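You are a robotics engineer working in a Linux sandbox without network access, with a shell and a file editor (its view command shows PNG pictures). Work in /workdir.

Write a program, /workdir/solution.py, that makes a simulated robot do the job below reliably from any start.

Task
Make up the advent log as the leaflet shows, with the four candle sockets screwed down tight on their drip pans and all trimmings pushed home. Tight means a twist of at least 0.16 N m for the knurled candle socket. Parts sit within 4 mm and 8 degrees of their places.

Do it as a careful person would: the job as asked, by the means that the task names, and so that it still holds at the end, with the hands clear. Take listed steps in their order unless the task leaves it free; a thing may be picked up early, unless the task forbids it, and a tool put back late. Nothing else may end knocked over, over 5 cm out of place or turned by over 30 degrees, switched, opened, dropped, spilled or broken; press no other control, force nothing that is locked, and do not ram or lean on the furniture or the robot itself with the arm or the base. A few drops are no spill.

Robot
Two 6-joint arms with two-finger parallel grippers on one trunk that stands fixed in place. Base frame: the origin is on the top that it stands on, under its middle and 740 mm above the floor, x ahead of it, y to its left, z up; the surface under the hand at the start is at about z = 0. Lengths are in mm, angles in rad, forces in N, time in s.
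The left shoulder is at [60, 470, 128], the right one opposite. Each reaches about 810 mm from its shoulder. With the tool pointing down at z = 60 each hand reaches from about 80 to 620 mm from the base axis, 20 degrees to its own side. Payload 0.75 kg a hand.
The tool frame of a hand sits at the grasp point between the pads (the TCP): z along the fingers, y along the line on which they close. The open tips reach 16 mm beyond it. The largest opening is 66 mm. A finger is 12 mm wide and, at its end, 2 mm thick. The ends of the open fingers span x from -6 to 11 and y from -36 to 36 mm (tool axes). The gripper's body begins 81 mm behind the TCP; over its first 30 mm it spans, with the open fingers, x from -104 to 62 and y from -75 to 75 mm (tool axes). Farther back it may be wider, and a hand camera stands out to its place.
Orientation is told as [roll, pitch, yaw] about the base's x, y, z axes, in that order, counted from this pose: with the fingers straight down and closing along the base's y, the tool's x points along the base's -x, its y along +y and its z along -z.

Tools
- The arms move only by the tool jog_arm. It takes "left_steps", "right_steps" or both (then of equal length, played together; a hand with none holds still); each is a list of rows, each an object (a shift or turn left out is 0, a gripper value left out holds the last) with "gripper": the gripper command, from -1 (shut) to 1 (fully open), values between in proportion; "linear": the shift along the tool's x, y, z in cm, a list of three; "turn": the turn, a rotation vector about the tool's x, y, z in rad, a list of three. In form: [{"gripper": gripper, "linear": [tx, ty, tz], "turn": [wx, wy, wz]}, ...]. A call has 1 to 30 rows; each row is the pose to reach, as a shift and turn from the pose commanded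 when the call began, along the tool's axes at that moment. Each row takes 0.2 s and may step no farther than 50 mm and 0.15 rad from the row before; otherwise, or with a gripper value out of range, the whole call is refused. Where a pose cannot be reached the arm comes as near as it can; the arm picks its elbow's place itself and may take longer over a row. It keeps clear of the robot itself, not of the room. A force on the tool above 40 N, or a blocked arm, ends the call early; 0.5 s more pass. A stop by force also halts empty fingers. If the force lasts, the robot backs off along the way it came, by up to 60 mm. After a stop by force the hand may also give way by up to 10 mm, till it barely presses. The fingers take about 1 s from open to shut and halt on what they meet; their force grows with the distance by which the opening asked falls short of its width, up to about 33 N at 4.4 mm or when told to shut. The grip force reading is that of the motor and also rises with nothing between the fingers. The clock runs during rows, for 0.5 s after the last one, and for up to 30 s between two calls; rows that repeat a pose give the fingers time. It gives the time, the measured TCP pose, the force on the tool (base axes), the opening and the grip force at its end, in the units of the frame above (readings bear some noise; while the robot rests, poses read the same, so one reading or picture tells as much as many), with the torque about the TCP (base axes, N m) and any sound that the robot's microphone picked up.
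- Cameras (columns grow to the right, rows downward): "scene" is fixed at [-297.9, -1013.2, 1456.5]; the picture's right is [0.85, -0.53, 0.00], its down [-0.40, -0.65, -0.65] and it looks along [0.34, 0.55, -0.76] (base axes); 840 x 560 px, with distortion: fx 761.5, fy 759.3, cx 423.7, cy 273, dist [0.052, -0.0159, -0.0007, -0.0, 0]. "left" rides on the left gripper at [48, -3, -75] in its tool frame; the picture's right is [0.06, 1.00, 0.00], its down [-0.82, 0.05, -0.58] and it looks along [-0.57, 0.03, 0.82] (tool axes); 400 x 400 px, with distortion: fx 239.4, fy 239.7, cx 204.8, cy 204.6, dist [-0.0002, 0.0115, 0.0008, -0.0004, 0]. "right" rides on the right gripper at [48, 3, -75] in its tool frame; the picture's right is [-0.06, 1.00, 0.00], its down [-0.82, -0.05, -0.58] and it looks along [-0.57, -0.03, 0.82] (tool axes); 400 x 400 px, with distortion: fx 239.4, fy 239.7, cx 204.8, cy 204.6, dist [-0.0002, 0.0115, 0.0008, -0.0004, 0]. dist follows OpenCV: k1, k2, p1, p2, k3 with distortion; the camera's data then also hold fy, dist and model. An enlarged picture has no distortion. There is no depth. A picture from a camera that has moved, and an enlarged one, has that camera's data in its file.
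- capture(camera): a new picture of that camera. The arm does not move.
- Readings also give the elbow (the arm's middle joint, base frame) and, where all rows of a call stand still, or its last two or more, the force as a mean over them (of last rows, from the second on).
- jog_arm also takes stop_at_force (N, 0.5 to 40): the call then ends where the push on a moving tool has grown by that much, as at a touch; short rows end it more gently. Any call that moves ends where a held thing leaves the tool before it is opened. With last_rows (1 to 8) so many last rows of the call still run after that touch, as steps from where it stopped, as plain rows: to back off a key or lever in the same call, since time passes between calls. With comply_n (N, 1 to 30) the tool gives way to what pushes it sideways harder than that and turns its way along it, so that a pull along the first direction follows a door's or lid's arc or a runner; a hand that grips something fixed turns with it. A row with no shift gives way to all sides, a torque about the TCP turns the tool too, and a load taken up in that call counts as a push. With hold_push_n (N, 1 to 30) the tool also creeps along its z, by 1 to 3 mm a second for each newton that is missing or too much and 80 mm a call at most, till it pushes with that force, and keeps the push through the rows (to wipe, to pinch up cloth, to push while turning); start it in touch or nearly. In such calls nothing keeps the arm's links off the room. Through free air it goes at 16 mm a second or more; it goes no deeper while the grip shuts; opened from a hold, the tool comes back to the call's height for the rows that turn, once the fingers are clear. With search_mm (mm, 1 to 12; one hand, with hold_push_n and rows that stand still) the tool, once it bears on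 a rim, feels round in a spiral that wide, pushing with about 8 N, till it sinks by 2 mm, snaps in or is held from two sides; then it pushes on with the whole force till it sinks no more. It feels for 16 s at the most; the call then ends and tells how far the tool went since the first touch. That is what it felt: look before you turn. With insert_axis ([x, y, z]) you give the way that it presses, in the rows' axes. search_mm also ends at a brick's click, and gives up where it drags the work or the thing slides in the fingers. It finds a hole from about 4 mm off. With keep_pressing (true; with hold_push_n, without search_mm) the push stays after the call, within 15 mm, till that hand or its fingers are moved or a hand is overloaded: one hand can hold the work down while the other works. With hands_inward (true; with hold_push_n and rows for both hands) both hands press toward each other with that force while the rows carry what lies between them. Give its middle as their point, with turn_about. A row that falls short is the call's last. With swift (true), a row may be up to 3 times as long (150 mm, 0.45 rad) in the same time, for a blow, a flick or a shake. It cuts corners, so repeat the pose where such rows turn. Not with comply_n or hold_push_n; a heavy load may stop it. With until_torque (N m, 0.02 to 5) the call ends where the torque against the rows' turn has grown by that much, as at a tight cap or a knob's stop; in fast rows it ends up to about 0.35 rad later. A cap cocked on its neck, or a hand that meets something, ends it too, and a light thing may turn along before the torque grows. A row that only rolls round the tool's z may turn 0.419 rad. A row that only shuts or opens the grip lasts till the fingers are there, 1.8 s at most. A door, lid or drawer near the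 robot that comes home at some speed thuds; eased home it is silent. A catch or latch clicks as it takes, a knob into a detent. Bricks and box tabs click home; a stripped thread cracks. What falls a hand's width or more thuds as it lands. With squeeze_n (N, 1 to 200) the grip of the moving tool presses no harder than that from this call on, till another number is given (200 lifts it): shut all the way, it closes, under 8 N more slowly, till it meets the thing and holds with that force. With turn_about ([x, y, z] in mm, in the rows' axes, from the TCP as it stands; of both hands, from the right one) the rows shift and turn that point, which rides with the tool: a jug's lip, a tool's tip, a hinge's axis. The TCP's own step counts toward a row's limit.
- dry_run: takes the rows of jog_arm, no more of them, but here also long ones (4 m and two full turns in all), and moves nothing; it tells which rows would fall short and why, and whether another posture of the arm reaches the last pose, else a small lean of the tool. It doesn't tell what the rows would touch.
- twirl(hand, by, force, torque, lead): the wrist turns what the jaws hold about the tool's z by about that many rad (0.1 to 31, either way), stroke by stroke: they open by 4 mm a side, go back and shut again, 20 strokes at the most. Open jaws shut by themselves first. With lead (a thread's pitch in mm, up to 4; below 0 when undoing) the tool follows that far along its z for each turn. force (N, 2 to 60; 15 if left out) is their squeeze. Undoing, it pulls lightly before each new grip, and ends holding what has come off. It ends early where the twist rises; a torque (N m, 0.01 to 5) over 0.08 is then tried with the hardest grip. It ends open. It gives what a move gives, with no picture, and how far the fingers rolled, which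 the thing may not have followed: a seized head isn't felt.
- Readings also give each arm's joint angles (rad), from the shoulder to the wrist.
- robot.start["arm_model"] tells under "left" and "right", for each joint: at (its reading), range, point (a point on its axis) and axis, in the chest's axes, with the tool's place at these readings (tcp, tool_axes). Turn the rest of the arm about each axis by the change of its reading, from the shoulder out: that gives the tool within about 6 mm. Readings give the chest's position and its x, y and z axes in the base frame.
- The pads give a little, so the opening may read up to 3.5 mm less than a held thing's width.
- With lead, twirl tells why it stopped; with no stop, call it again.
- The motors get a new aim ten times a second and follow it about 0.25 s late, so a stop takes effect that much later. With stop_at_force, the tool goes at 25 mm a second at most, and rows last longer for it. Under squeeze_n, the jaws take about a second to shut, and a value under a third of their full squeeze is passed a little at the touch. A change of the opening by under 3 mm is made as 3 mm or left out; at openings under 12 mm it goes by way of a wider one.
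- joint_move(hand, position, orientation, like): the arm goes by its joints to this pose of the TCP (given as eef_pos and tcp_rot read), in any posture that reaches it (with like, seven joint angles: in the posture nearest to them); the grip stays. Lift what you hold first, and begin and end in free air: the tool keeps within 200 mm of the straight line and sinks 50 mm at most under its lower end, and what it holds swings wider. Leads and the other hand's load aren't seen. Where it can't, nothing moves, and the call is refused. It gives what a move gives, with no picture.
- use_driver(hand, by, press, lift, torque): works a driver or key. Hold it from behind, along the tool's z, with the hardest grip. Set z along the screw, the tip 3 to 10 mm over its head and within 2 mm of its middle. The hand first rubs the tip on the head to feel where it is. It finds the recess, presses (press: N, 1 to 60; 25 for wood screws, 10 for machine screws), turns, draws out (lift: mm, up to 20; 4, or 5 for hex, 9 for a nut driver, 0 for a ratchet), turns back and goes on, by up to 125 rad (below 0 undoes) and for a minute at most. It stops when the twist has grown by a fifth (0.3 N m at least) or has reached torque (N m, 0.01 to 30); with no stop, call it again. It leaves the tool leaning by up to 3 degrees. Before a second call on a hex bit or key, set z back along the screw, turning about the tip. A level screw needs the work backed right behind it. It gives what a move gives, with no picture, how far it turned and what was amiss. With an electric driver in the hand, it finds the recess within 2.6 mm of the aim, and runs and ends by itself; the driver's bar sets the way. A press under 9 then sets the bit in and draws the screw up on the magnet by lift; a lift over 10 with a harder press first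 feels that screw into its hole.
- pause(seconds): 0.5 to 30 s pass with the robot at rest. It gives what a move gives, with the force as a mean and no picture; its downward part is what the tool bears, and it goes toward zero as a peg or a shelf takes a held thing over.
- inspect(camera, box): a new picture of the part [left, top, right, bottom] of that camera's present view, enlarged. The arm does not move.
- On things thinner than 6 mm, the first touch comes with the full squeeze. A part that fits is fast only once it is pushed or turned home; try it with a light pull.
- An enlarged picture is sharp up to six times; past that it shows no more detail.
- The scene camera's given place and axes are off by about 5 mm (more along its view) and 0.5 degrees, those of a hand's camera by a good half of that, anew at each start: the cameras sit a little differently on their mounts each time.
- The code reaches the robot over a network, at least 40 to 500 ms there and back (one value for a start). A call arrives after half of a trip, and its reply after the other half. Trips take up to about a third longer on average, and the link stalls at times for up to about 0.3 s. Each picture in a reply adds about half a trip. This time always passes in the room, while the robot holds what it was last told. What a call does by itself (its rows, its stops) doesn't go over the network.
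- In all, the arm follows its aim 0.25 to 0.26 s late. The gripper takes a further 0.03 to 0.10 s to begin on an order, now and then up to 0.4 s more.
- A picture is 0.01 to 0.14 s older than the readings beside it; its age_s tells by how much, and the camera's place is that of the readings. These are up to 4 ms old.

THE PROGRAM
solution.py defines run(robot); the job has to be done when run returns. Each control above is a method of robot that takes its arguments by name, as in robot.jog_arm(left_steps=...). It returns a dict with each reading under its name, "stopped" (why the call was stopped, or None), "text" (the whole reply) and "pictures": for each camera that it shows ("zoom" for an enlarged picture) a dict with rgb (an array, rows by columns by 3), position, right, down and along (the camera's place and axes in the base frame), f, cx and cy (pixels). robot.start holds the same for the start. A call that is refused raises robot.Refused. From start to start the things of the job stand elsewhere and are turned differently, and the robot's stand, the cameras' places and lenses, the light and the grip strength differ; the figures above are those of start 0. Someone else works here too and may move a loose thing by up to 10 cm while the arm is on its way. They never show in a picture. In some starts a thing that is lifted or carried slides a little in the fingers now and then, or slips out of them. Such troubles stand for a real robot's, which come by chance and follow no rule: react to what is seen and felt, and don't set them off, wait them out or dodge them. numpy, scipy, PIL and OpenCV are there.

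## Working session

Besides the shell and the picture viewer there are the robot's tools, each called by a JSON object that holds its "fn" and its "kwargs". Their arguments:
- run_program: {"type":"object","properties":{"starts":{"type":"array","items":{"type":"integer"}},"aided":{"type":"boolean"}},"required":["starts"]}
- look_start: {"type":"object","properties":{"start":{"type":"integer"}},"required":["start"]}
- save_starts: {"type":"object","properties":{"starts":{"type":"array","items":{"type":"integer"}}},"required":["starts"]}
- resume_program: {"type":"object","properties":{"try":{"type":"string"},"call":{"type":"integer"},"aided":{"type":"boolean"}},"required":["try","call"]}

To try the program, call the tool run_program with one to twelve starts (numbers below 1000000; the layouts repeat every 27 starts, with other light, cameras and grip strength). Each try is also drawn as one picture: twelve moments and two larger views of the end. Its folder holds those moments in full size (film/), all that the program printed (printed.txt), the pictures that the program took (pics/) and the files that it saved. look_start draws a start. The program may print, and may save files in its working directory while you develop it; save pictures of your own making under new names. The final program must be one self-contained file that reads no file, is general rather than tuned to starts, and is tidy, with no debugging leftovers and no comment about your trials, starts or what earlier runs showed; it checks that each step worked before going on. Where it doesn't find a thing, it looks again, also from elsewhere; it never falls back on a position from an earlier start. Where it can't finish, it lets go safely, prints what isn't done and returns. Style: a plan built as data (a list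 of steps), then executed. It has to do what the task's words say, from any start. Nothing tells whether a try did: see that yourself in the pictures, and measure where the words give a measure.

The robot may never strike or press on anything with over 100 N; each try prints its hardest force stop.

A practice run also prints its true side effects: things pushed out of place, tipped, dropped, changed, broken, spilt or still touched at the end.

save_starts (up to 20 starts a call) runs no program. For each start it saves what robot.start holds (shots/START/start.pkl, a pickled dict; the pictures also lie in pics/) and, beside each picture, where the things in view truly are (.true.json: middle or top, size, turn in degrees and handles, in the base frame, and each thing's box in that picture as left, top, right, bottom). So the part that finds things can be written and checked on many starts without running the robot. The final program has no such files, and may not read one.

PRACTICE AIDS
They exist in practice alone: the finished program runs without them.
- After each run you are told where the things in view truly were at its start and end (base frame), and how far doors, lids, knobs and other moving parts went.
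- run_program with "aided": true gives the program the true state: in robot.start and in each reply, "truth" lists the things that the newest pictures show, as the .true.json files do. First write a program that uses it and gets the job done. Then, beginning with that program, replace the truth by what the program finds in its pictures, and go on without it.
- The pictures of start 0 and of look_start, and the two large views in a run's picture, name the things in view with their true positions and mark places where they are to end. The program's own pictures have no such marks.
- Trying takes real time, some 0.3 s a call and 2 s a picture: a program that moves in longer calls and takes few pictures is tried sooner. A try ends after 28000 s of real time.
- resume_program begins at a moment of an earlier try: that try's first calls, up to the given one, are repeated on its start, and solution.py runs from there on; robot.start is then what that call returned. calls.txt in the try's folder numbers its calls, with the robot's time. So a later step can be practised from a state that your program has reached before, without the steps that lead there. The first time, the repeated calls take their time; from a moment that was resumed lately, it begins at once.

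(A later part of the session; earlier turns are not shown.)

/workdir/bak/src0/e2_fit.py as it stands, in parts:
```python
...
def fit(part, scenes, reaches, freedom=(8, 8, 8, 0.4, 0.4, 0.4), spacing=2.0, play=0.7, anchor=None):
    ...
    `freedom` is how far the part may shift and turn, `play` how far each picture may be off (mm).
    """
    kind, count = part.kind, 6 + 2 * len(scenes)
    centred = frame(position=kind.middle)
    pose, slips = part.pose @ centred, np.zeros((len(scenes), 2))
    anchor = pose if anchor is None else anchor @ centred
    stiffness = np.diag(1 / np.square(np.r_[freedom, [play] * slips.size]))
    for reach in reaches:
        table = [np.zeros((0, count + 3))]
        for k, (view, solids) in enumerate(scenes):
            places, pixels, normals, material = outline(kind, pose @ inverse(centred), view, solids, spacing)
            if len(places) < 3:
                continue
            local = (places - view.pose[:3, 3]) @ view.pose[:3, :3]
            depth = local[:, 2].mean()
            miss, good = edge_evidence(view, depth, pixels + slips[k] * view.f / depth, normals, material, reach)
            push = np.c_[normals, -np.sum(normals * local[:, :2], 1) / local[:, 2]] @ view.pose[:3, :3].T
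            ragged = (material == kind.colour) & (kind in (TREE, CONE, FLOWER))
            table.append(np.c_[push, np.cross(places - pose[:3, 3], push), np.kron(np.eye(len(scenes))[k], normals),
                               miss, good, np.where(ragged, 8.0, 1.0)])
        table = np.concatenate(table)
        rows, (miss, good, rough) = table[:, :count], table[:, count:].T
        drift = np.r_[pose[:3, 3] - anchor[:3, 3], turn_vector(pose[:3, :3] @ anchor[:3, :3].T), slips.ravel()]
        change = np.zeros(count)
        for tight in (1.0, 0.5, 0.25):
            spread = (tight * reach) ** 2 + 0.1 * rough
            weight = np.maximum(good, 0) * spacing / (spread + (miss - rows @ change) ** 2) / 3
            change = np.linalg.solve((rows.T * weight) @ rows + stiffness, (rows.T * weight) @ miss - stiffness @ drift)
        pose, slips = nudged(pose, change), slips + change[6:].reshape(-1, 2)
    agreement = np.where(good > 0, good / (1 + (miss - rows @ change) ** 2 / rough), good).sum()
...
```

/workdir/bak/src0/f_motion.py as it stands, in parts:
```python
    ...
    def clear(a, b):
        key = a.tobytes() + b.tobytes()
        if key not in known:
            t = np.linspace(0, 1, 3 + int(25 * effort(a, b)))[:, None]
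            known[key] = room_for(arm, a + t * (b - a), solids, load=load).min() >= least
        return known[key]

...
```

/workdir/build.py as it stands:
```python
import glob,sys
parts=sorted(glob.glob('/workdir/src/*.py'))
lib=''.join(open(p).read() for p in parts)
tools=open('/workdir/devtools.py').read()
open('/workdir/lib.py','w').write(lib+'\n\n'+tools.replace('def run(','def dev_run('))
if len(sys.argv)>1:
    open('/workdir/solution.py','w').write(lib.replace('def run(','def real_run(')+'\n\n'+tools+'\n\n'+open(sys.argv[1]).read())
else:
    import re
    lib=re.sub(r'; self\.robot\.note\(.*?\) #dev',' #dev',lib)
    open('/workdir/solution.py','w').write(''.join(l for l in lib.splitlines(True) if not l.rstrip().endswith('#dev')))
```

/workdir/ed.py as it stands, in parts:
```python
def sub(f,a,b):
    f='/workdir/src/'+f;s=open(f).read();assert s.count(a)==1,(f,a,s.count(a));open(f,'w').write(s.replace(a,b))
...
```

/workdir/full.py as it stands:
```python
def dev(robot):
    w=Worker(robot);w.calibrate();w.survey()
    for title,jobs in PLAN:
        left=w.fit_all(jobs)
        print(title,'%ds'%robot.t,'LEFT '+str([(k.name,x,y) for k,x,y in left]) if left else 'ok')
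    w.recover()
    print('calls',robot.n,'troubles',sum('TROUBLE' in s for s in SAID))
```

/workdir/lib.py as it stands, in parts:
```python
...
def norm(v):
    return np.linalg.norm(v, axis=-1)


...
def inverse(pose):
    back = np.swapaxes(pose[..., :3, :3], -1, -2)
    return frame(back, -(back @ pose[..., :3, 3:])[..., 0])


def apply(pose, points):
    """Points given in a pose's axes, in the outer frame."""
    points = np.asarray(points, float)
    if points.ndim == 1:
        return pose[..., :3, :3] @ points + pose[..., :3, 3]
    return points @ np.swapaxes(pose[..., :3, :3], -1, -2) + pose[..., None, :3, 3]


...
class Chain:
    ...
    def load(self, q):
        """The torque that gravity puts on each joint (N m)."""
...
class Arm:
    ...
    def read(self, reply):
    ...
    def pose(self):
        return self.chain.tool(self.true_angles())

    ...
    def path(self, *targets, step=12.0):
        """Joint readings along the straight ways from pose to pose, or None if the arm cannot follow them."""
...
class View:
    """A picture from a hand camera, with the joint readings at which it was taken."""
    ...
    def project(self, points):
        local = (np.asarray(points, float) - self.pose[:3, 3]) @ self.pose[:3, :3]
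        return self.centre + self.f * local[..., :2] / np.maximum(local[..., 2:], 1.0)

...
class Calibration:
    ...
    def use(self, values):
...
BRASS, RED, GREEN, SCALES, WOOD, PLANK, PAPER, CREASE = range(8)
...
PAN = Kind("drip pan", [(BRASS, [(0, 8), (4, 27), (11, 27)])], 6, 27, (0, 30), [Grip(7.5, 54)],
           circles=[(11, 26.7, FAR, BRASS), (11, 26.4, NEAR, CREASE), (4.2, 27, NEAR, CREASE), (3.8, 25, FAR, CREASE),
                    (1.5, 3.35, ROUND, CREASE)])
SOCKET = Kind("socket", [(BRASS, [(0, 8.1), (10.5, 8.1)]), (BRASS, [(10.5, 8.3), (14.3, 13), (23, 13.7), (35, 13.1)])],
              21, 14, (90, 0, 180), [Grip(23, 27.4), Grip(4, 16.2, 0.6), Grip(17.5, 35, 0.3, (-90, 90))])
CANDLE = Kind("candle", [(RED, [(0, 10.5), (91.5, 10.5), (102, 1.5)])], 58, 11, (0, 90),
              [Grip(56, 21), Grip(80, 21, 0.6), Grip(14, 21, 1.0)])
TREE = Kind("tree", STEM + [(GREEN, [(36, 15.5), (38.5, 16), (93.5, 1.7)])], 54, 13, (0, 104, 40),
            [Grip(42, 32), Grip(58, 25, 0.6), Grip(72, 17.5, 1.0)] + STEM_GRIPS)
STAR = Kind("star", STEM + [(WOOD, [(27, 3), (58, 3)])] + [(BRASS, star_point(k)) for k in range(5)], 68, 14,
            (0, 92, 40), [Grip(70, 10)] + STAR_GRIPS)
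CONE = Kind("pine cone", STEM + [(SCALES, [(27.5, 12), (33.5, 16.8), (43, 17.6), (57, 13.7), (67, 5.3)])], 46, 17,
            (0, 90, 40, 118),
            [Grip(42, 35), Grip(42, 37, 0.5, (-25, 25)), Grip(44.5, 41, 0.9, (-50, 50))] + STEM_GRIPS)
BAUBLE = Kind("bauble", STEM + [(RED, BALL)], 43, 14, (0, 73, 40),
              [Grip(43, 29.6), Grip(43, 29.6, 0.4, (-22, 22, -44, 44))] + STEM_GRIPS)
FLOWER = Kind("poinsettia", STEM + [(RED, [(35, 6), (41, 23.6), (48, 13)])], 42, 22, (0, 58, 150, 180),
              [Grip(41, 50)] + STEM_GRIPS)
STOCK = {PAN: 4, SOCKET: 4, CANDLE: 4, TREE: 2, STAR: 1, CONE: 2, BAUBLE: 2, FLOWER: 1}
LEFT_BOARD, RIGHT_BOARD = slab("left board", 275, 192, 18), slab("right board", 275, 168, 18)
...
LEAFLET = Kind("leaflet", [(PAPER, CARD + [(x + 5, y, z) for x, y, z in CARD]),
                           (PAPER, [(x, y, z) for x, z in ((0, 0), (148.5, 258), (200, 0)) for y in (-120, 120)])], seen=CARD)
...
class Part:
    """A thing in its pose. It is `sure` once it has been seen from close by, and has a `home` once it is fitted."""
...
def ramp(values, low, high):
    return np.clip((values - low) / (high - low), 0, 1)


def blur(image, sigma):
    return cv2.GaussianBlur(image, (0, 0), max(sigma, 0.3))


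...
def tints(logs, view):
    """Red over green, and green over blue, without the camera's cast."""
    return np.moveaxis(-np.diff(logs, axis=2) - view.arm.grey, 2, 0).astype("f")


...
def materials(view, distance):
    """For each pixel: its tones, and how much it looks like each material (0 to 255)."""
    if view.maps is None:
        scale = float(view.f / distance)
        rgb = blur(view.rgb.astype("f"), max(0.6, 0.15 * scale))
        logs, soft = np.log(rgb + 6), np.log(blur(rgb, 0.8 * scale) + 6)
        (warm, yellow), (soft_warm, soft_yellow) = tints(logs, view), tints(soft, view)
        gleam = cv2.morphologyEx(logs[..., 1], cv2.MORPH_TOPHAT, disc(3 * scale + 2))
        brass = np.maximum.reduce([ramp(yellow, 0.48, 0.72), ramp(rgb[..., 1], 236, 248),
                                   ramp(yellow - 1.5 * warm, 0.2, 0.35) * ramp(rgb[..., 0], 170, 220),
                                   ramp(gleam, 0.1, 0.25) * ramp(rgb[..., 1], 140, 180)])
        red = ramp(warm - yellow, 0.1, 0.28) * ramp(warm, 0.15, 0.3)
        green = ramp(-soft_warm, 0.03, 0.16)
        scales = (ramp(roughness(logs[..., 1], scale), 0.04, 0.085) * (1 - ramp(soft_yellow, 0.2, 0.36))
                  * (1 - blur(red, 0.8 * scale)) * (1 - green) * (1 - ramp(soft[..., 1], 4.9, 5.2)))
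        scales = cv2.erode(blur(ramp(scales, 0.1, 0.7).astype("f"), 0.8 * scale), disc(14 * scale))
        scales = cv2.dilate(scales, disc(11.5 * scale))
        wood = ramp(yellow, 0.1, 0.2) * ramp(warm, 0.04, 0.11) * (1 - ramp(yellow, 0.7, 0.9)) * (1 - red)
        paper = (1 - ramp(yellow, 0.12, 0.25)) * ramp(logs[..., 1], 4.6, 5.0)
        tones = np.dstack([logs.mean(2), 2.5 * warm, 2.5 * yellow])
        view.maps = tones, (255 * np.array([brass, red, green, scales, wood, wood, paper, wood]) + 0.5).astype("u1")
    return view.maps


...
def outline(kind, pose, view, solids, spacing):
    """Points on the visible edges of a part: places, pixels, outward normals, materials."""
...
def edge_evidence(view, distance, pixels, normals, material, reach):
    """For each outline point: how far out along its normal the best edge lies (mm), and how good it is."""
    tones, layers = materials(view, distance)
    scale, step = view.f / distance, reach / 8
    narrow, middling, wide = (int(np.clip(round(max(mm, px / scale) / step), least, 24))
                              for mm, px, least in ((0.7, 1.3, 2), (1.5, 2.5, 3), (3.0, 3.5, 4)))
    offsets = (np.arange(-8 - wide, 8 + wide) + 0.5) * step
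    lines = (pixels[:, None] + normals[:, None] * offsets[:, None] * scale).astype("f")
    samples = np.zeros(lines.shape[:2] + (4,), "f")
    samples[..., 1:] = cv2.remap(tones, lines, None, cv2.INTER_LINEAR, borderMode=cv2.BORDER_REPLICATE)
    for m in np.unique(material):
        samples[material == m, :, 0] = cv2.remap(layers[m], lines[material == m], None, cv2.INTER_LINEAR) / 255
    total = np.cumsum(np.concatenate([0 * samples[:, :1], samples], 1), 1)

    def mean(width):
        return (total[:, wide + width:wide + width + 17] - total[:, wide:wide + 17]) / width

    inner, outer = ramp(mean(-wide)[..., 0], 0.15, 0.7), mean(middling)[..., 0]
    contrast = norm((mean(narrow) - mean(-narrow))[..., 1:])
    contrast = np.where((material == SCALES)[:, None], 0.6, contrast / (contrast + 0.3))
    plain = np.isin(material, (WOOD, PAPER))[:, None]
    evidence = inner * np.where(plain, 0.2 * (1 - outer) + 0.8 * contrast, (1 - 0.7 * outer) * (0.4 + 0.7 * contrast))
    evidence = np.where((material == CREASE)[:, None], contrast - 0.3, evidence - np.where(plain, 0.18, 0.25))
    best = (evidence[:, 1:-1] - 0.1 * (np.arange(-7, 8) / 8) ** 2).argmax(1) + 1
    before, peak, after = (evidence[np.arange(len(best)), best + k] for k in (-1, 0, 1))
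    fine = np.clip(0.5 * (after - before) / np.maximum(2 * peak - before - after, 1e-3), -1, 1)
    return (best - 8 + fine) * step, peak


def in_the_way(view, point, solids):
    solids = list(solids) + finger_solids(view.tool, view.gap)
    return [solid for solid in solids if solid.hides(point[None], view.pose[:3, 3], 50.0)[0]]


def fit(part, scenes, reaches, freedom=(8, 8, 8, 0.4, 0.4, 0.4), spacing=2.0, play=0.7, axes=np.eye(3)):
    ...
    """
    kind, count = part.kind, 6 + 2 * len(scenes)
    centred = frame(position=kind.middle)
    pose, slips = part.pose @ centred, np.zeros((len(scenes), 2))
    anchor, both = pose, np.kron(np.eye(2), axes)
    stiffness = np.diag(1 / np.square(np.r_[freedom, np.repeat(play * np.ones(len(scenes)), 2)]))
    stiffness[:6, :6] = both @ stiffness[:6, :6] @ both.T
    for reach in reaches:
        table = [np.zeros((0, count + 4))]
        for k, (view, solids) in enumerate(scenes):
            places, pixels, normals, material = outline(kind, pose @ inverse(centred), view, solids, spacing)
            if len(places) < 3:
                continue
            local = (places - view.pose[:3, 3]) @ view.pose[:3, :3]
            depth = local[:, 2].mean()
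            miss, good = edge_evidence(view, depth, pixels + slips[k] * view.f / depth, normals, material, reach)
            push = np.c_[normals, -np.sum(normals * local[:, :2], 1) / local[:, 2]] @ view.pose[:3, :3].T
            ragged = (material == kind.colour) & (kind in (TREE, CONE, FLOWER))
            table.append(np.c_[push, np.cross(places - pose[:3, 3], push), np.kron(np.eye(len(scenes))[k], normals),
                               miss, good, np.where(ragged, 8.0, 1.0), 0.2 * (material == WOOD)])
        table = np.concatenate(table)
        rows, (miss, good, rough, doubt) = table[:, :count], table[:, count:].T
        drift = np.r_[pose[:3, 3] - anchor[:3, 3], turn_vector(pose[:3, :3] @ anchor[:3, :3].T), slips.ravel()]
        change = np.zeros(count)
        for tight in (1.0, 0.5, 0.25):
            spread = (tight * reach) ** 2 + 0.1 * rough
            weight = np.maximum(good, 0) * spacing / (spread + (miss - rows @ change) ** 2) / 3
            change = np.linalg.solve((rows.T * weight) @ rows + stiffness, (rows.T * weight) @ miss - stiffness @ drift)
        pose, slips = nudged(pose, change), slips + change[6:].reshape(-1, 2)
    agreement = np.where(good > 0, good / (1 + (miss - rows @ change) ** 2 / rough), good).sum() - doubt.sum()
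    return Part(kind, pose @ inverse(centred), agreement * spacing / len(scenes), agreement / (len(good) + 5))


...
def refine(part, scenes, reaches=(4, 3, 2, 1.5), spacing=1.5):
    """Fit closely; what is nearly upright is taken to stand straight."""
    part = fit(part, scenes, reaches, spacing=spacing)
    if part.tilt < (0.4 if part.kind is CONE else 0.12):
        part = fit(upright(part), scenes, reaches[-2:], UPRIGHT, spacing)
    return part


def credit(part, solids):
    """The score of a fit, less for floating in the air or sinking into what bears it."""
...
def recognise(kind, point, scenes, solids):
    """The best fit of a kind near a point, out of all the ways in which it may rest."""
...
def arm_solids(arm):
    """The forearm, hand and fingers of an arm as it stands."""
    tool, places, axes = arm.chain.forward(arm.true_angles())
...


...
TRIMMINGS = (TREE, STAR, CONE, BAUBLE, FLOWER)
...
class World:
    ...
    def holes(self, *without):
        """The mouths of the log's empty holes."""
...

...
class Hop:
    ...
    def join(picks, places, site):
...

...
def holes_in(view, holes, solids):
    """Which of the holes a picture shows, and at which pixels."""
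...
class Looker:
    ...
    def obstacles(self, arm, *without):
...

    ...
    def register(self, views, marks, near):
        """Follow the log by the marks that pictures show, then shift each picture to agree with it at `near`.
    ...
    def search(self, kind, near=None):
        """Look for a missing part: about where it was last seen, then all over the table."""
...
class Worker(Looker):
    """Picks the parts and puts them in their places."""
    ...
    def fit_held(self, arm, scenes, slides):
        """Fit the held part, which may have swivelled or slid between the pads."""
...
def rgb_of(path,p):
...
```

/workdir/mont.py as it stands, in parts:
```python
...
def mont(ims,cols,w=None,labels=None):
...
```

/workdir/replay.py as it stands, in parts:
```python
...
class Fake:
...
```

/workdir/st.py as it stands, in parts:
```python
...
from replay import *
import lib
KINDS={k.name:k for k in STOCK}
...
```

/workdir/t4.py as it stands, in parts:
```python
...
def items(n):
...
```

```bash
cd /workdir && ls -d runs/02[0-7]* | tr '\n' ' ' && ls runs/021_start2 && df -h /workdir | tail -1 && cp -r src bak/src4 && cat > ho.py <<'E'
"harness: events (sight / observe) with their views and the truth"
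from st import *
import re,glob,os
NAMES={'brass drip pan':PAN,'red advent candle':CANDLE,'mini fir tree':TREE,'gold star pick':STAR,'pine cone pick':CONE,'pink bauble pick':BAUBLE,'poinsettia pick':FLOWER,'knurled candle socket':SOCKET}
def build(run):
    "light list of events"
    f='runs/%s/events.pkl'%run
    if os.path.exists(f): return pickle.load(open(f,'rb'))
    start,log=pickle.load(open('runs/%s/rec.pkl'%run,'rb'));E=[];pics=[];last=None
    lines={}
    for l in open('runs/%s/log.txt'%run):
        if re.search(r' (sight|observe) ',l) and 'hop' not in l: lines[int(l.split()[0])]=l.strip()
    for name,k,r,tag,n in log:
        if isinstance(r,dict) and 'left_joint angles' in r: last={a:b for a,b in r.items() if a not in('truth','pictures','text')}
        if name=='inspect': pics.append((k['camera'],r['pictures']['zoom'],last,r.get('truth',[]),n))
        if n in lines: E.append(dict(run=run,n=n,line=lines[n],pics=pics[-2:]))
    pickle.dump(E,open(f,'wb'));return E
_S={}
def snapstate(run,n,after=False):
    if run not in _S: _S.clear();_S[run]=pickle.load(open('runs/%s/snaps.pkl'%run,'rb'))
    start,S=_S[run];s=[x for x in S if x['n']<=n-(not after)][-1]
    w=Worker(Fake(start));w.calibration.use(s['cal']);w.world.log=s['log']
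    w.world.fixtures={k:Part(k,p) for k,p in zip((LEFT_BOARD,RIGHT_BOARD,LEAFLET),s['fix'])}
    w.world.parts=[Part(KINDS[k],p,0,q,b,h,h) for k,p,q,b,h in s['parts']]
    for a,(q,gap,held,grip,grey) in zip(w.arms,s['arms']): a.q,a.gap,a.grip,a.grey=q,gap,grip,grey;a.held=None if held is None else w.world.parts[held]
    return w
def views_of(w,e):
    V=[]
    for cam,pic,reply,truth,n in e['pics']:
        for a in w.arms: a.read(reply)
        a=[a for a in w.arms if a.name==cam][0]
        v=View(dict(pic,rgb=rgb_of('runs/'+e['run'],pic)),a);v.partner=a.partner.pose;V.append(v)
    return V,a
def kind_of(e): return [k for k in STOCK if re.search(r'(sight|observe) '+k.name,e['line'])][0]
def truth_of(e,kind,near):
    T=[t for p in e['pics'] for t in p[3] if NAMES.get(t['name']) is kind and 'centre' in t]
    return min(T,key=lambda t:norm(t['centre']-near),default=None)
def nums(s): return [np.array(x.split(),float) for x in re.findall(r'\[([-\d. ]+)\]',s)]
class Dummy:
    n=t=0
    def note(*a): pass
lib.REC.append(Dummy())
def held_scenes(e):
    w=snapstate(e['run'],e['n'],True);V,eye=views_of(w,e);arm=eye.partner;part=arm.held
    a=nums(e['line']);foot=part.foot+a[1];mouth=foot-a[2]
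    w.register(V,[holes_in(v,w.world.holes(part),w.obstacles(eye)) for v in V],mouth)
    S=[]
    for v in V:
        v.pose=arm.pose@inverse(v.partner)@v.pose;S.append((v,in_the_way(v,part.middle,w.obstacles(eye,part))))
    return w,arm,S,mouth
def sight_scenes(e):
    w=snapstate(e['run'],e['n']);kind=kind_of(e);a=nums(e['line'])
    for arm in w.arms: arm.held=None
    V,eye=views_of(w,e)
    same=[p for p in w.world.parts if p.kind is kind and not p.home]
    part=min(same,key=lambda p:norm(p.middle-a[0]),default=None)
    solids=w.world.solids(part)
    return w,kind,a[0],[(v,in_the_way(v,a[0],solids+arm_solids(eye.partner))) for v in V],solids,part
RUNS=sorted(os.path.basename(r) for r in glob.glob('runs/02[17]_start*')+glob.glob('runs/0[3-9]*_start*')+glob.glob('runs/02[89]_start*') if os.path.exists(r+'/snaps.pkl'))
E
cat > t.py <<'E'
from ho import *
import collections
print(RUNS)
C=collections.Counter()
for r in RUNS:
    for e in build(r): C[e['line'].split()[2],kind_of(e).name]+=1
print(C)
e=[e for e in build('027_start44') if e['n']==1338][0]
print(e['line'],[t for t in e['pics'][0][3]])
E
python3 t.py
```

```text
runs/020_start13 runs/020_start2 runs/020_start5 runs/021_start0 runs/021_start11 runs/021_start2 runs/021_start4 runs/021_start7 runs/021_start9 runs/023_start1 runs/023_start10 runs/023_start12 runs/023_start13 runs/023_start15 runs/023_start16 runs/023_start4 runs/023_start5 runs/024_start14 runs/024_start17 runs/024_start18 runs/024_start19 runs/024_start3 runs/024_start6 runs/024_start7 runs/024_start8 runs/025_start20 runs/025_start21 runs/025_start22 runs/025_start23 runs/025_start24 runs/025_start25 runs/025_start26 runs/026_start0 runs/026_start11 runs/026_start2 runs/026_start9 runs/027_start27 runs/027_start32 runs/027_start33 runs/027_start37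 runs/027_start44 runs/027_start47 runs/027_start49 runs/027_start51 runs/027_start52 calls.txt
film
film.png
light.pkl
log.txt
notes.pkl
pics
printed.txt
rec.pkl
s
snaps.pkl
solution.py
survey.pkl
/dev/vda        252G   11G   71G  14% /
['021_start0', '021_start11', '021_start2', '021_start4', '021_start9', '027_start27', '027_start32', '027_start33', '027_start37', '027_start44', '027_start47', '027_start49', '027_start51', '027_start52']
Counter({('sight', 'socket'): 231, ('observe', 'candle'): 230, ('observe', 'socket'): 212, ('observe', 'pine cone'): 154, ('observe', 'tree'): 136, ('observe', 'drip pan'): 125, ('sight', 'drip pan'): 124, ('sight', 'candle'): 115, ('sight', 'tree'): 98, ('sight', 'poinsettia'): 81, ('sight', 'pine cone'): 78, ('sight', 'star'): 75, ('sight', 'bauble'): 71, ('observe', 'star'): 63, ('observe', 'bauble'): 56, ('observe', 'poinsettia'): 29})
1338 2480s  sight pine cone [ 180.  -119.6   20.9] t66 q0.34 -> pine cone [ 187.4 -104.1   18.5] t0 q0.26 [{'name': 'brass drip pan', 'centre': [384.0, -140.0, 41.0], 'size': [54.0, 54.0, 11.0], 'yaw': -135.0, 'tilt': 0, 'foot_top_z': [36.0, 47.0]}, {'name': 'red advent candle', 'centre': [262.0, 413.0, 56.0], 'size': [21.0, 21.0, 102.0], 'yaw': -90.0, 'tilt': 0, 'foot_top_z': [5.0, 107.0]}, {'name': 'brass drip pan', 'centre': [384.0, 159.0, 41.0], 'size': [54.0, 54.0, 11.0], 'yaw': 150.0, 'tilt': 0, 'foot_top_z': [36.0, 47.0]}, {'name': 'red advent candle', 'centre': [330.0, 413.0, 56.0], 'size': [21.0, 21.0, 102.0], 'yaw': -90.0, 'tilt': 0, 'foot_top_z': [5.0, 107.0]}, {'name': 'brass drip pan', 'centre': [384.0, 60.0, 42.0], 'size': [54.0, 54.0, 11.0], 'yaw': 44.0, 'tilt': 0, 'foot_top_z': [36.0, 47.0]}, {'name': 'red advent candle', 'centre': [398.0, 413.0, 56.0], 'size': [21.0, 21.0, 102.0], 'yaw':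 -90.0, 'tilt': 0, 'foot_top_z': [5.0, 107.0]}, {'name': 'brass drip pan', 'centre': [384.0, -40.0, 42.0], 'size': [54.0, 54.0, 11.0], 'yaw': -148.0, 'tilt': 0, 'foot_top_z': [36.0, 47.0]}, {'name': 'red advent candle', 'centre': [466.0, 413.0, 56.0], 'size': [21.0, 21.0, 102.0], 'yaw': -90.0, 'tilt': 0, 'foot_top_z': [5.0, 107.0]}, {'name': 'mini fir tree', 'centre': [428.0, 110.0, 66.0], 'size': [33.0, 33.0, 96.0], 'yaw': 65.0, 'tilt': 0, 'foot_top_z': [18.0, 114.0]}, {'name': 'mini fir tree', 'centre': [428.0, -90.0, 66.0], 'size': [33.0, 33.0, 96.0], 'yaw': 83.0, 'tilt': 0, 'foot_top_z': [18.0, 114.0]}, {'name': 'gold star pick', 'centre': [428.0, 10.0, 64.0], 'size': [46.0, 15.0, 92.0], 'yaw': 90.0, 'tilt': 0, 'foot_top_z': [18.0, 110.0]}, {'name': 'pine cone pick', 'centre': [180.0, -109.0, 22.0], 'size': [37.0, 37.0, 68.0], 'yaw': -60.0, 'tilt': 118, 'foot_top_z': [-14.0, 58.0]}, {'name': 'pine cone pick', 'centre': [327.0, 110.0, 52.0], 'size': [37.0, 37.0, 68.0], 'yaw': -74.0, 'tilt': 0, 'foot_top_z': [18.0, 86.0]}, {'name': 'pink bauble pick', 'centre': [328.0, 188.0, 47.0], 'size': [30.0, 30.0, 58.0], 'yaw': -132.0, 'tilt': 0, 'foot_top_z': [18.0, 77.0]}, {'name': 'pink bauble pick', 'centre': [330.0, -355.0, 35.0], 'size': [30.0, 30.0, 58.0], 'yaw': -90.0, 'tilt': 0, 'foot_top_z': [6.0, 65.0]}, {'name': 'poinsettia pick', 'centre': [327.0, 10.0, 43.0], 'size': [52.0, 52.0, 49.0], 'yaw': -68.0, 'tilt': 0, 'foot_top_z': [18.0, 67.0]}]
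```

```bash
cd /workdir && cat > t.py <<'E'
from ho import *
ims=[];lab=[]
for run,ns in (('027_start37',(765,798)),('027_start44',(1322,)),('027_start32',(1311,)),('027_start49',(2139,))):
    for e in build(run):
        if 'observe pine' in e['line'] and any(n-25<e['n']<=n for n in ns) and len(ims)<24:
            w,arm,S,mouth=held_scenes(e)
            for v,sol in S:
                tones,L=materials(v,norm(v.pose[:3,3]-mouth))
                c=v.project(arm.held.foot+Z*20).astype(int);h=int(45*v.f/norm(v.pose[:3,3]-mouth));x,y=np.clip(c,h,400-h)
                crop=lambda a:np.ascontiguousarray(a[y-h:y+h,x-h:x+h])
                ims+=[crop(v.rgb[...,::-1]),crop(np.dstack([L[SCALES],L[WOOD],L[BRASS]]))];lab+=[run[-2:]+' %d'%e['n'],'']
cv2.imwrite('v/a.png',mont(ims,8,200,lab));print(len(ims))
E
python3 t.py
```

```text
24
```

View /workdir/v/a.png

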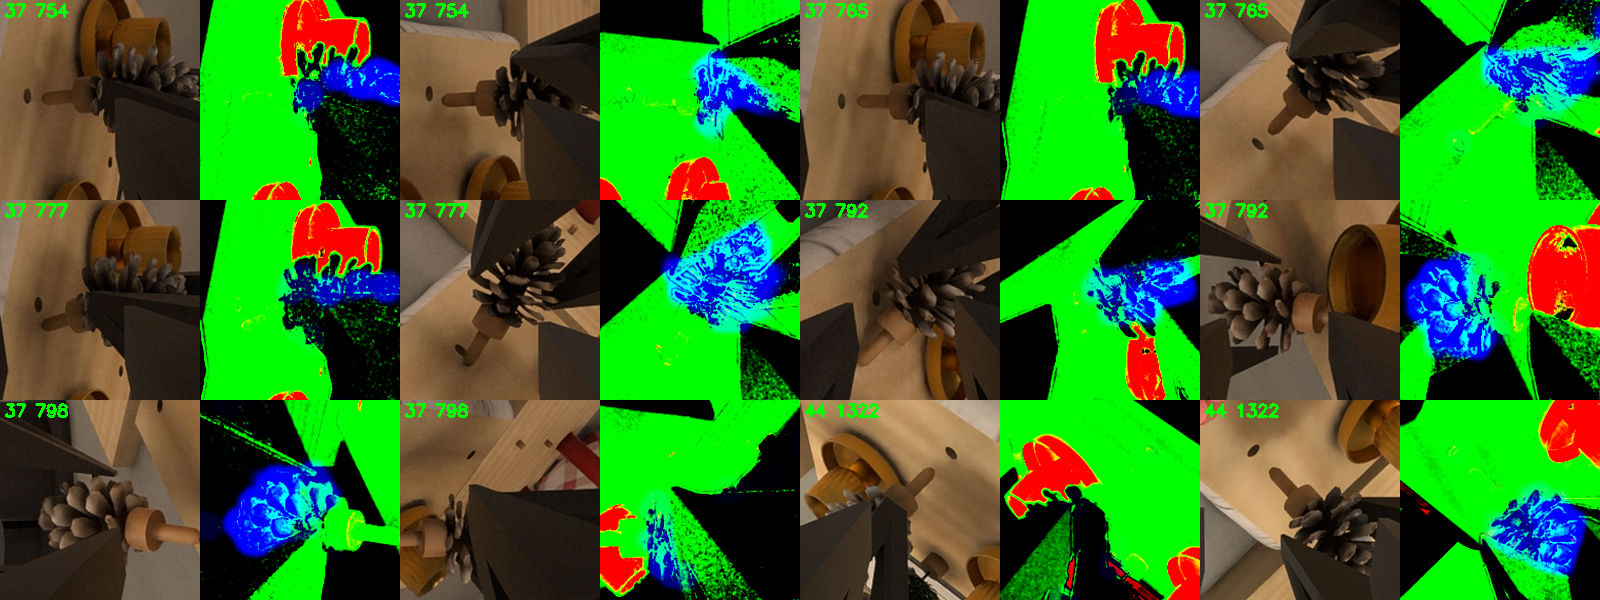

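```bash
cd /workdir && cat > t.py <<'E'
from ho import *
import pickle
out=[]
for run in RUNS:
    k=0
    for e in build(run):
        if 'observe' in e['line'] and kind_of(e) in (TREE,BAUBLE,STAR) and float(re.search(r' q(-?[\d.]+)',e['line'])[1])>0.26 and nums(e['line'])[2][2]>6 and k<7:
            k+=1
            w,arm,S,mouth=held_scenes(e);p=w.fit_held(arm,S,(0,))
            for v,sol in S:
                d=norm(v.pose[:3,3]-mouth);tones,L=materials(v,d)
                places,px,nn,m=outline(p.kind,p.pose,v,sol,1.0);ok=m==WOOD
                if ok.sum()<5: continue
                s=lambda o:cv2.remap(tones,(px[ok]+nn[ok]*o*v.f/d).astype('f')[:,None],None,cv2.INTER_LINEAR)[:,0]/[1,2.5,2.5]
                out.append((run,s(-1.5),s(2.0),L[BRASS][tuple(np.clip((px[ok]+nn[ok]*2*v.f/d).astype(int),0,399).T[::-1])]))
pickle.dump(out,open('stem.pkl','wb'))
im=np.full((700,1400,3),255,'u1')
for run in RUNS:
    I=np.concatenate([o[1] for o in out if o[0]==run]+[np.zeros((0,3))]);O=np.concatenate([o[2] for o in out if o[0]==run]+[np.zeros((0,3))])
    if len(I): print(run,len(I),'in',np.median(I,0),'out',np.median(O,0),'in w-.5y',np.percentile(I[:,1]-.5*I[:,2],[10,50,90]),'out',np.percentile(O[:,1]-.5*O[:,2],[10,50,90]))
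    for A,c in ((O,(0,160,0)),(I,(0,0,255))):
        for l,a,b in A: cv2.circle(im,(int(b*700),int(690-a*1200)),1,c,-1);cv2.circle(im,(int(700+(l-3)*250),int(400-(a-.5*b)*1200)),1,c,-1)
cv2.imwrite('v/a.png',im)
E
time python3 t.py
```

```text
021_start0 534 in [4.33 0.28 0.38] out [4.83 0.06 0.07] in w-.5y [0.07 0.09 0.1 ] out [-0.01  0.01  0.04]
021_start11 374 in [4.19 0.29 0.41] out [4.89 0.13 0.23] in w-.5y [0.06 0.09 0.12] out [-0.01  0.02  0.05]
021_start2 973 in [4.19 0.29 0.4 ] out [4.76 0.12 0.21] in w-.5y [0.05 0.09 0.11] out [-0.07  0.01  0.05]
021_start4 577 in [4.34 0.28 0.39] out [4.95 0.12 0.2 ] in w-.5y [0.07 0.09 0.1 ] out [-0.01  0.01  0.04]
021_start9 314 in [4.22 0.29 0.39] out [4.86 0.12 0.21] in w-.5y [0.07 0.09 0.11] out [0.   0.01 0.03]
027_start27 750 in [4.28 0.28 0.39] out [4.83 0.13 0.23] in w-.5y [0.07 0.09 0.1 ] out [-0.01  0.02  0.04]
027_start32 658 in [4.29 0.29 0.41] out [4.87 0.12 0.21] in w-.5y [0.07 0.09 0.1 ] out [0.   0.02 0.05]
027_start33 532 in [4.25 0.3  0.42] out [4.69 0.11 0.2 ] in w-.5y [0.07 0.09 0.1 ] out [-0.02  0.01  0.05]
027_start37 755 in [4.18 0.28 0.39] out [4.63 0.13 0.21] in w-.5y [0.06 0.09 0.11] out [-0.01  0.01  0.04]
027_start44 841 in [4.24 0.29 0.4 ] out [4.73 0.13 0.22] in w-.5y [0.07 0.09 0.1 ] out [-0.01  0.02  0.04]
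027_start47 737 in [4.28 0.29 0.4 ] out [4.86 0.12 0.21] in w-.5y [0.07 0.09 0.11] out [-0.01  0.01  0.04]
027_start49 770 in [4.09 0.3  0.43] out [4.83 0.13 0.23] in w-.5y [0.06 0.08 0.1 ] out [-0.05  0.01  0.03]
027_start51 820 in [4.21 0.29 0.4 ] out [4.55 0.13 0.22] in w-.5y [0.02 0.09 0.1 ] out [-0.15  0.02  0.06]
027_start52 1090 in [4.16 0.28 0.39] out [4.62 0.14 0.24] in w-.5y [0.06 0.08 0.1 ] out [-0.17  0.01  0.04]
real	0m21.249s
user	0m20.981s
sys	0m0.267s
```

View /workdir/v/a.png

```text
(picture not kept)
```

```bash
cd /workdir && cat > t.py <<'E'
from ho import *
import random
random.seed(1)
def stem(v,d):
    scale=v.f/d
    rgb=blur(v.rgb.astype('f'),max(0.6,0.3*scale));warm,yellow=tints(np.log(rgb+6),v)
    return ramp(warm-0.5*yellow,0.035,0.07)*ramp(yellow-0.8*warm,0.0,0.07)*(1-ramp(yellow,0.6,0.8))
ims=[];lab=[]
for run in RUNS:
    E=[e for e in build(run) if kind_of(e) in TRIMMINGS]
    for e in random.sample([e for e in E if 'sight' in e['line'] and re.search(r't(\d\d+) q[-\d.]+$',e['line'])],1)+random.sample([e for e in E if 'observe' in e['line']],1):
        if len(ims)>=48: break
        if 'sight' in e['line']: w,kind,pt,S,sol,part=sight_scenes(e)
        else: w,arm,S,mouth=held_scenes(e);pt=arm.held.foot+Z*20
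        v=S[0][0];d=norm(v.pose[:3,3]-pt)
        c=v.project(pt).astype(int);h=min(199,int(60*v.f/d));x,y=np.clip(c,h,400-h)
        crop=lambda a:np.ascontiguousarray(a[y-h:y+h,x-h:x+h])
        ims+=[crop(v.rgb[...,::-1]),crop(np.dstack([(255*stem(v,d)).astype('u1')]*3))];lab+=[run[-2:]+' %d'%e['n'],'']
cv2.imwrite('v/a.png',mont(ims,8,190,lab));print(len(ims))
E
python3 t.py
```

```text
48
```

View /workdir/v/a.png

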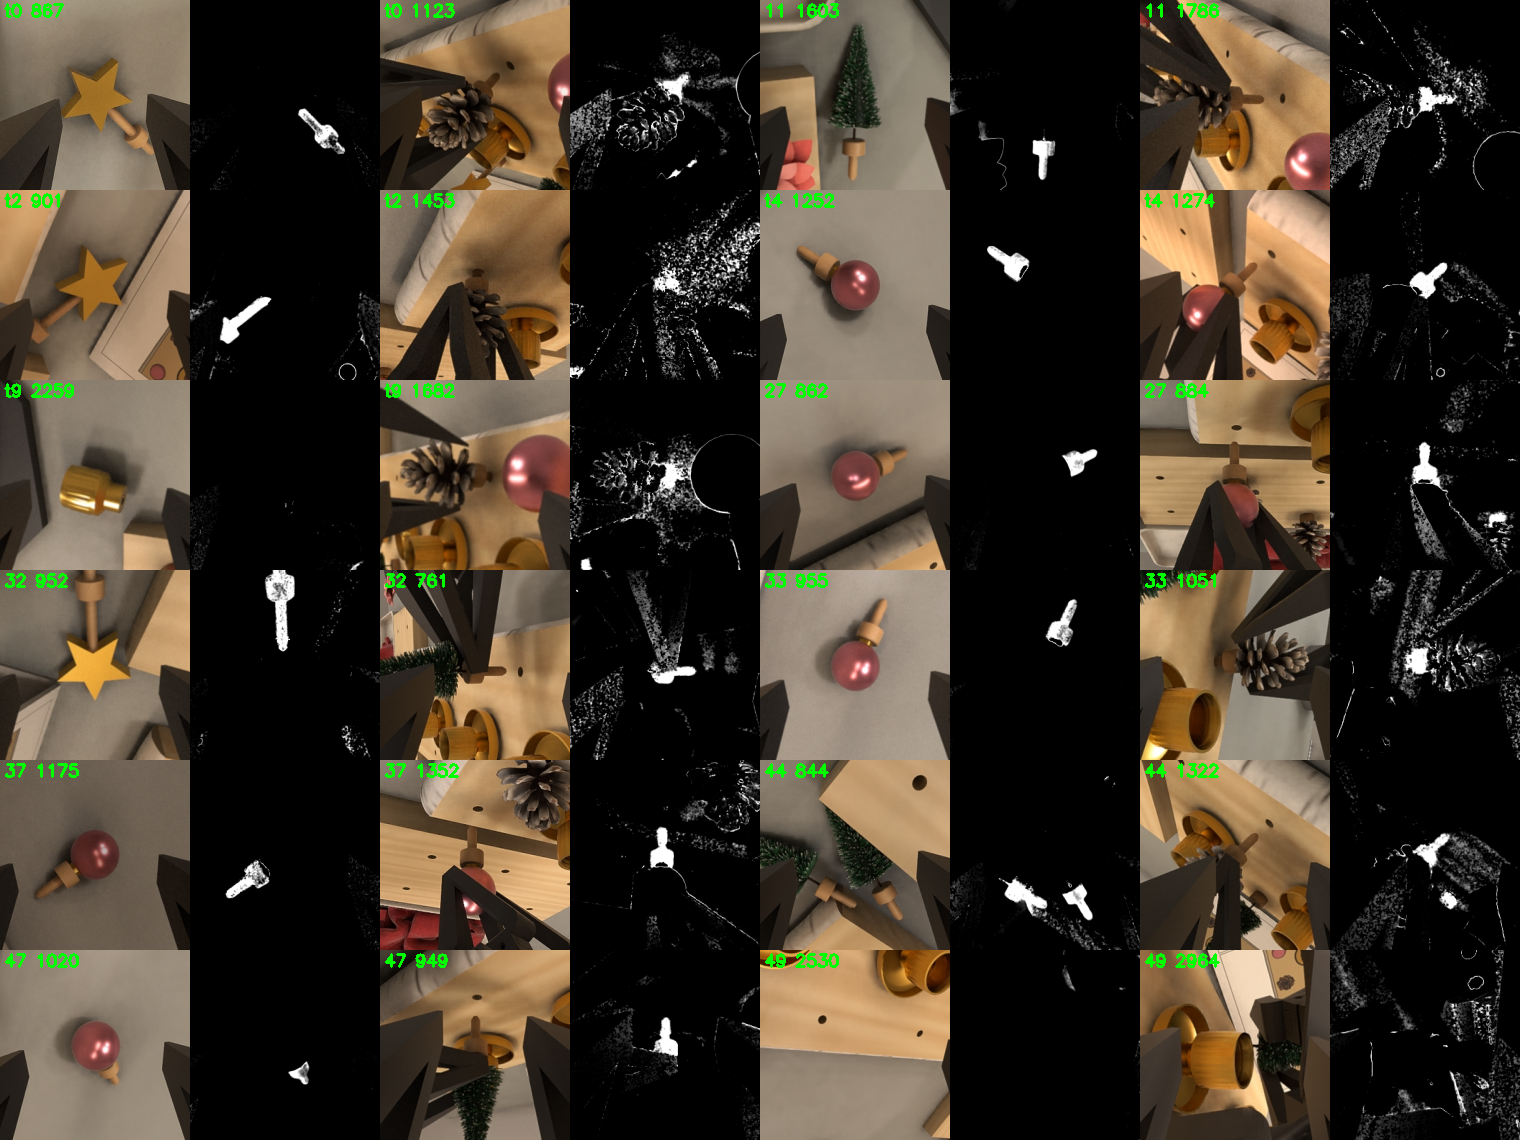

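```bash
cd /workdir && cat ed.py && cat > x1.py <<'E'
from ed import *
sub('e2_fit','''        wood = ramp(yellow, 0.1, 0.2) * ramp(warm, 0.04, 0.11) * (1 - ramp(yellow, 0.7, 0.9)) * (1 - red)
''','''        plank = ramp(yellow, 0.1, 0.2) * ramp(warm, 0.04, 0.11) * (1 - ramp(yellow, 0.7, 0.9)) * (1 - red)
        stem_warm, stem_yellow = tints(np.log(blur(rgb, 0.35 * scale) + 6), view)
        stem = (ramp(stem_warm - 0.5 * stem_yellow, 0.035, 0.07) * ramp(stem_yellow - 0.8 * stem_warm, 0.0, 0.07)
                * (1 - ramp(stem_yellow, 0.6, 0.8)))
''')
sub('e2_fit','[brass, red, green, scales, wood, wood, paper, wood]','[brass, red, green, scales, stem, plank, paper, plank]')
sub('e2_fit','np.isin(material, (WOOD, PAPER))[:, None]','(material == PAPER)[:, None]')
sub('e2_fit','np.where(ragged, 8.0, 1.0), 0.2 * (material == WOOD)])','np.where(ragged, 8.0, 1.0)])')
sub('e2_fit','count + 4','count + 3')
sub('e2_fit','(miss, good, rough, doubt)','(miss, good, rough)')
sub('e2_fit','good).sum() - doubt.sum()','good).sum()')
E
python3 - < x1.py && python3 build.py full.py && cat > ev.py <<'E'
"ev.py observe|sight part total: offline fits against the truth"
from ho import *
what,part,total=sys.argv[1],int(sys.argv[2]),int(sys.argv[3]);out=[]
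kinds=[KN[k] for k in sys.argv[4:]] or TRIMMINGS
for run in RUNS[part::total]:
    for e in build(run):
        if e['line'].split()[2]!=what or kind_of(e) not in kinds: continue
        kind=kind_of(e);a=nums(e['line']);old=re.findall(r't(\d+) q(-?[\d.]+)',e['line'])[-1]
        try:
            if what=='observe':
                w,arm,S,mouth=held_scenes(e);prior=Part(kind,arm.held.pose);p=w.fit_held(arm,S,(0,-7,7));om=a[0]
            else:
                w,kind,pt,S,sol,known=sight_scenes(e);om=a[1]
                prior=known if known and norm(known.middle-pt)<2 else None
                tries=[recognise(kind,pt,S,sol)]+([refine(prior,S,(8,6,4,3,2,1.5))] if prior else [])
                p=max(tries,key=lambda p:credit(p,sol))
        except (IndexError,AttributeError) as why: continue
        t=truth_of(e,kind,p.middle)
        out.append(dict(run=run,n=e['n'],kind=kind.name,old=(om,float(old[0]),float(old[1])),pose=p.pose,q=p.quality,score=p.score,truth=t,prior=prior and prior.pose))
pickle.dump(out,open('ev_%s_%d.pkl'%(what,part),'wb'))
E
cat > er.py <<'E'
"report on ev.py"
from ho import *
import collections
what=sys.argv[1];R=[x for f in sorted(glob.glob('ev_%s_*.pkl'%what)) for x in pickle.load(open(f,'rb'))];C=collections.defaultdict(list);bad=[]
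for x in R:
    k=KINDS[x['kind']];p=Part(k,x['pose']);t=x['truth']
    c=apply(p.pose,Z*k.height/2);x['d']=c-t['centre'] if t else None
for run in RUNS:
    D=[x['d'] for x in R if x['run']==run and x['d'] is not None and norm(x['d'])<15]
    off=np.median(D,0) if D else 0
    for x in R:
        if x['run']!=run: continue
        k=KINDS[x['kind']];p=Part(k,x['pose']);t=x['truth']
        if t is None or norm(x['d'])>45: C[x['kind']+' absent'].append((0,0,0,x['q'],x['old'][2]));continue
        en,eo=abs(np.degrees(p.tilt)-t['tilt']),abs(x['old'][1]-t['tilt']);d=norm(x['d']-off)
        C[x['kind']].append((en,eo,d,x['q'],x['old'][2]))
        if en>(10 if what=='observe' else 15) or d>9: bad.append('%s %d %s true t%d new t%.0f q%.2f d%.0f old t%.0f q%.2f'%(run,x['n'],x['kind'],t['tilt'],np.degrees(p.tilt),x['q'],d,x['old'][1],x['old'][2]))
for k,v in sorted(C.items()):
    v=np.array(v);print('%-18s n %3d tilt err new'%(k,len(v)),np.percentile(v[:,0],[50,90]).round(1),(v[:,0]>10).sum(),'old',np.percentile(v[:,1],[50,90]).round(1),(v[:,1]>10).sum(),'d',np.percentile(v[:,2],[50,90]).round(1),'q',np.percentile(v[:,3],[0,5,50,95,100]),'old q',np.percentile(v[:,4],[5,50,95]))
print('\n'.join(bad[:int(sys.argv[2]) if len(sys.argv)>2 else 30]),len(bad))
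E
export OMP_NUM_THREADS=1 OPENBLAS_NUM_THREADS=1; time (python3 ev.py observe 0 2 & python3 ev.py observe 1 2; wait); python3 er.py observe
```

```text
def sub(f,a,b):
    f='/workdir/src/'+f;s=open(f).read();assert s.count(a)==1,(f,a,s.count(a));open(f,'w').write(s.replace(a,b))
def swap(f,a,b,new):
    "replace from marker a up to (not including) marker b"
    f='/workdir/src/'+f;s=open(f).read();assert s.count(a)==1,(f,a,s.count(a));i=s.index(a);j=s.index(b,i+1) if b else len(s);open(f,'w').write(s[:i]+new+s[j:])
 0Traceback (most recent call last):
  File "<stdin>", line 2, in <module>
  File "/workdir/ed.py", line 2, in sub
    f='/workdir/src/'+f;s=open(f).read();assert s.count(a)==1,(f,a,s.count(a));open(f,'w').write(s.replace(a,b))
                          ~~~~^^^
FileNotFoundError: [Errno 2] No such file or directory: '/workdir/src/e2_fit'
python3.13: can't open file '/workdir/ev.py': [Errno 2] No such file or directory
python3.13: can't open file '/workdir/ev.py': [Errno 2] No such file or directory

real	0m0.030s
user	0m0.036s
sys	0m0.006s
```

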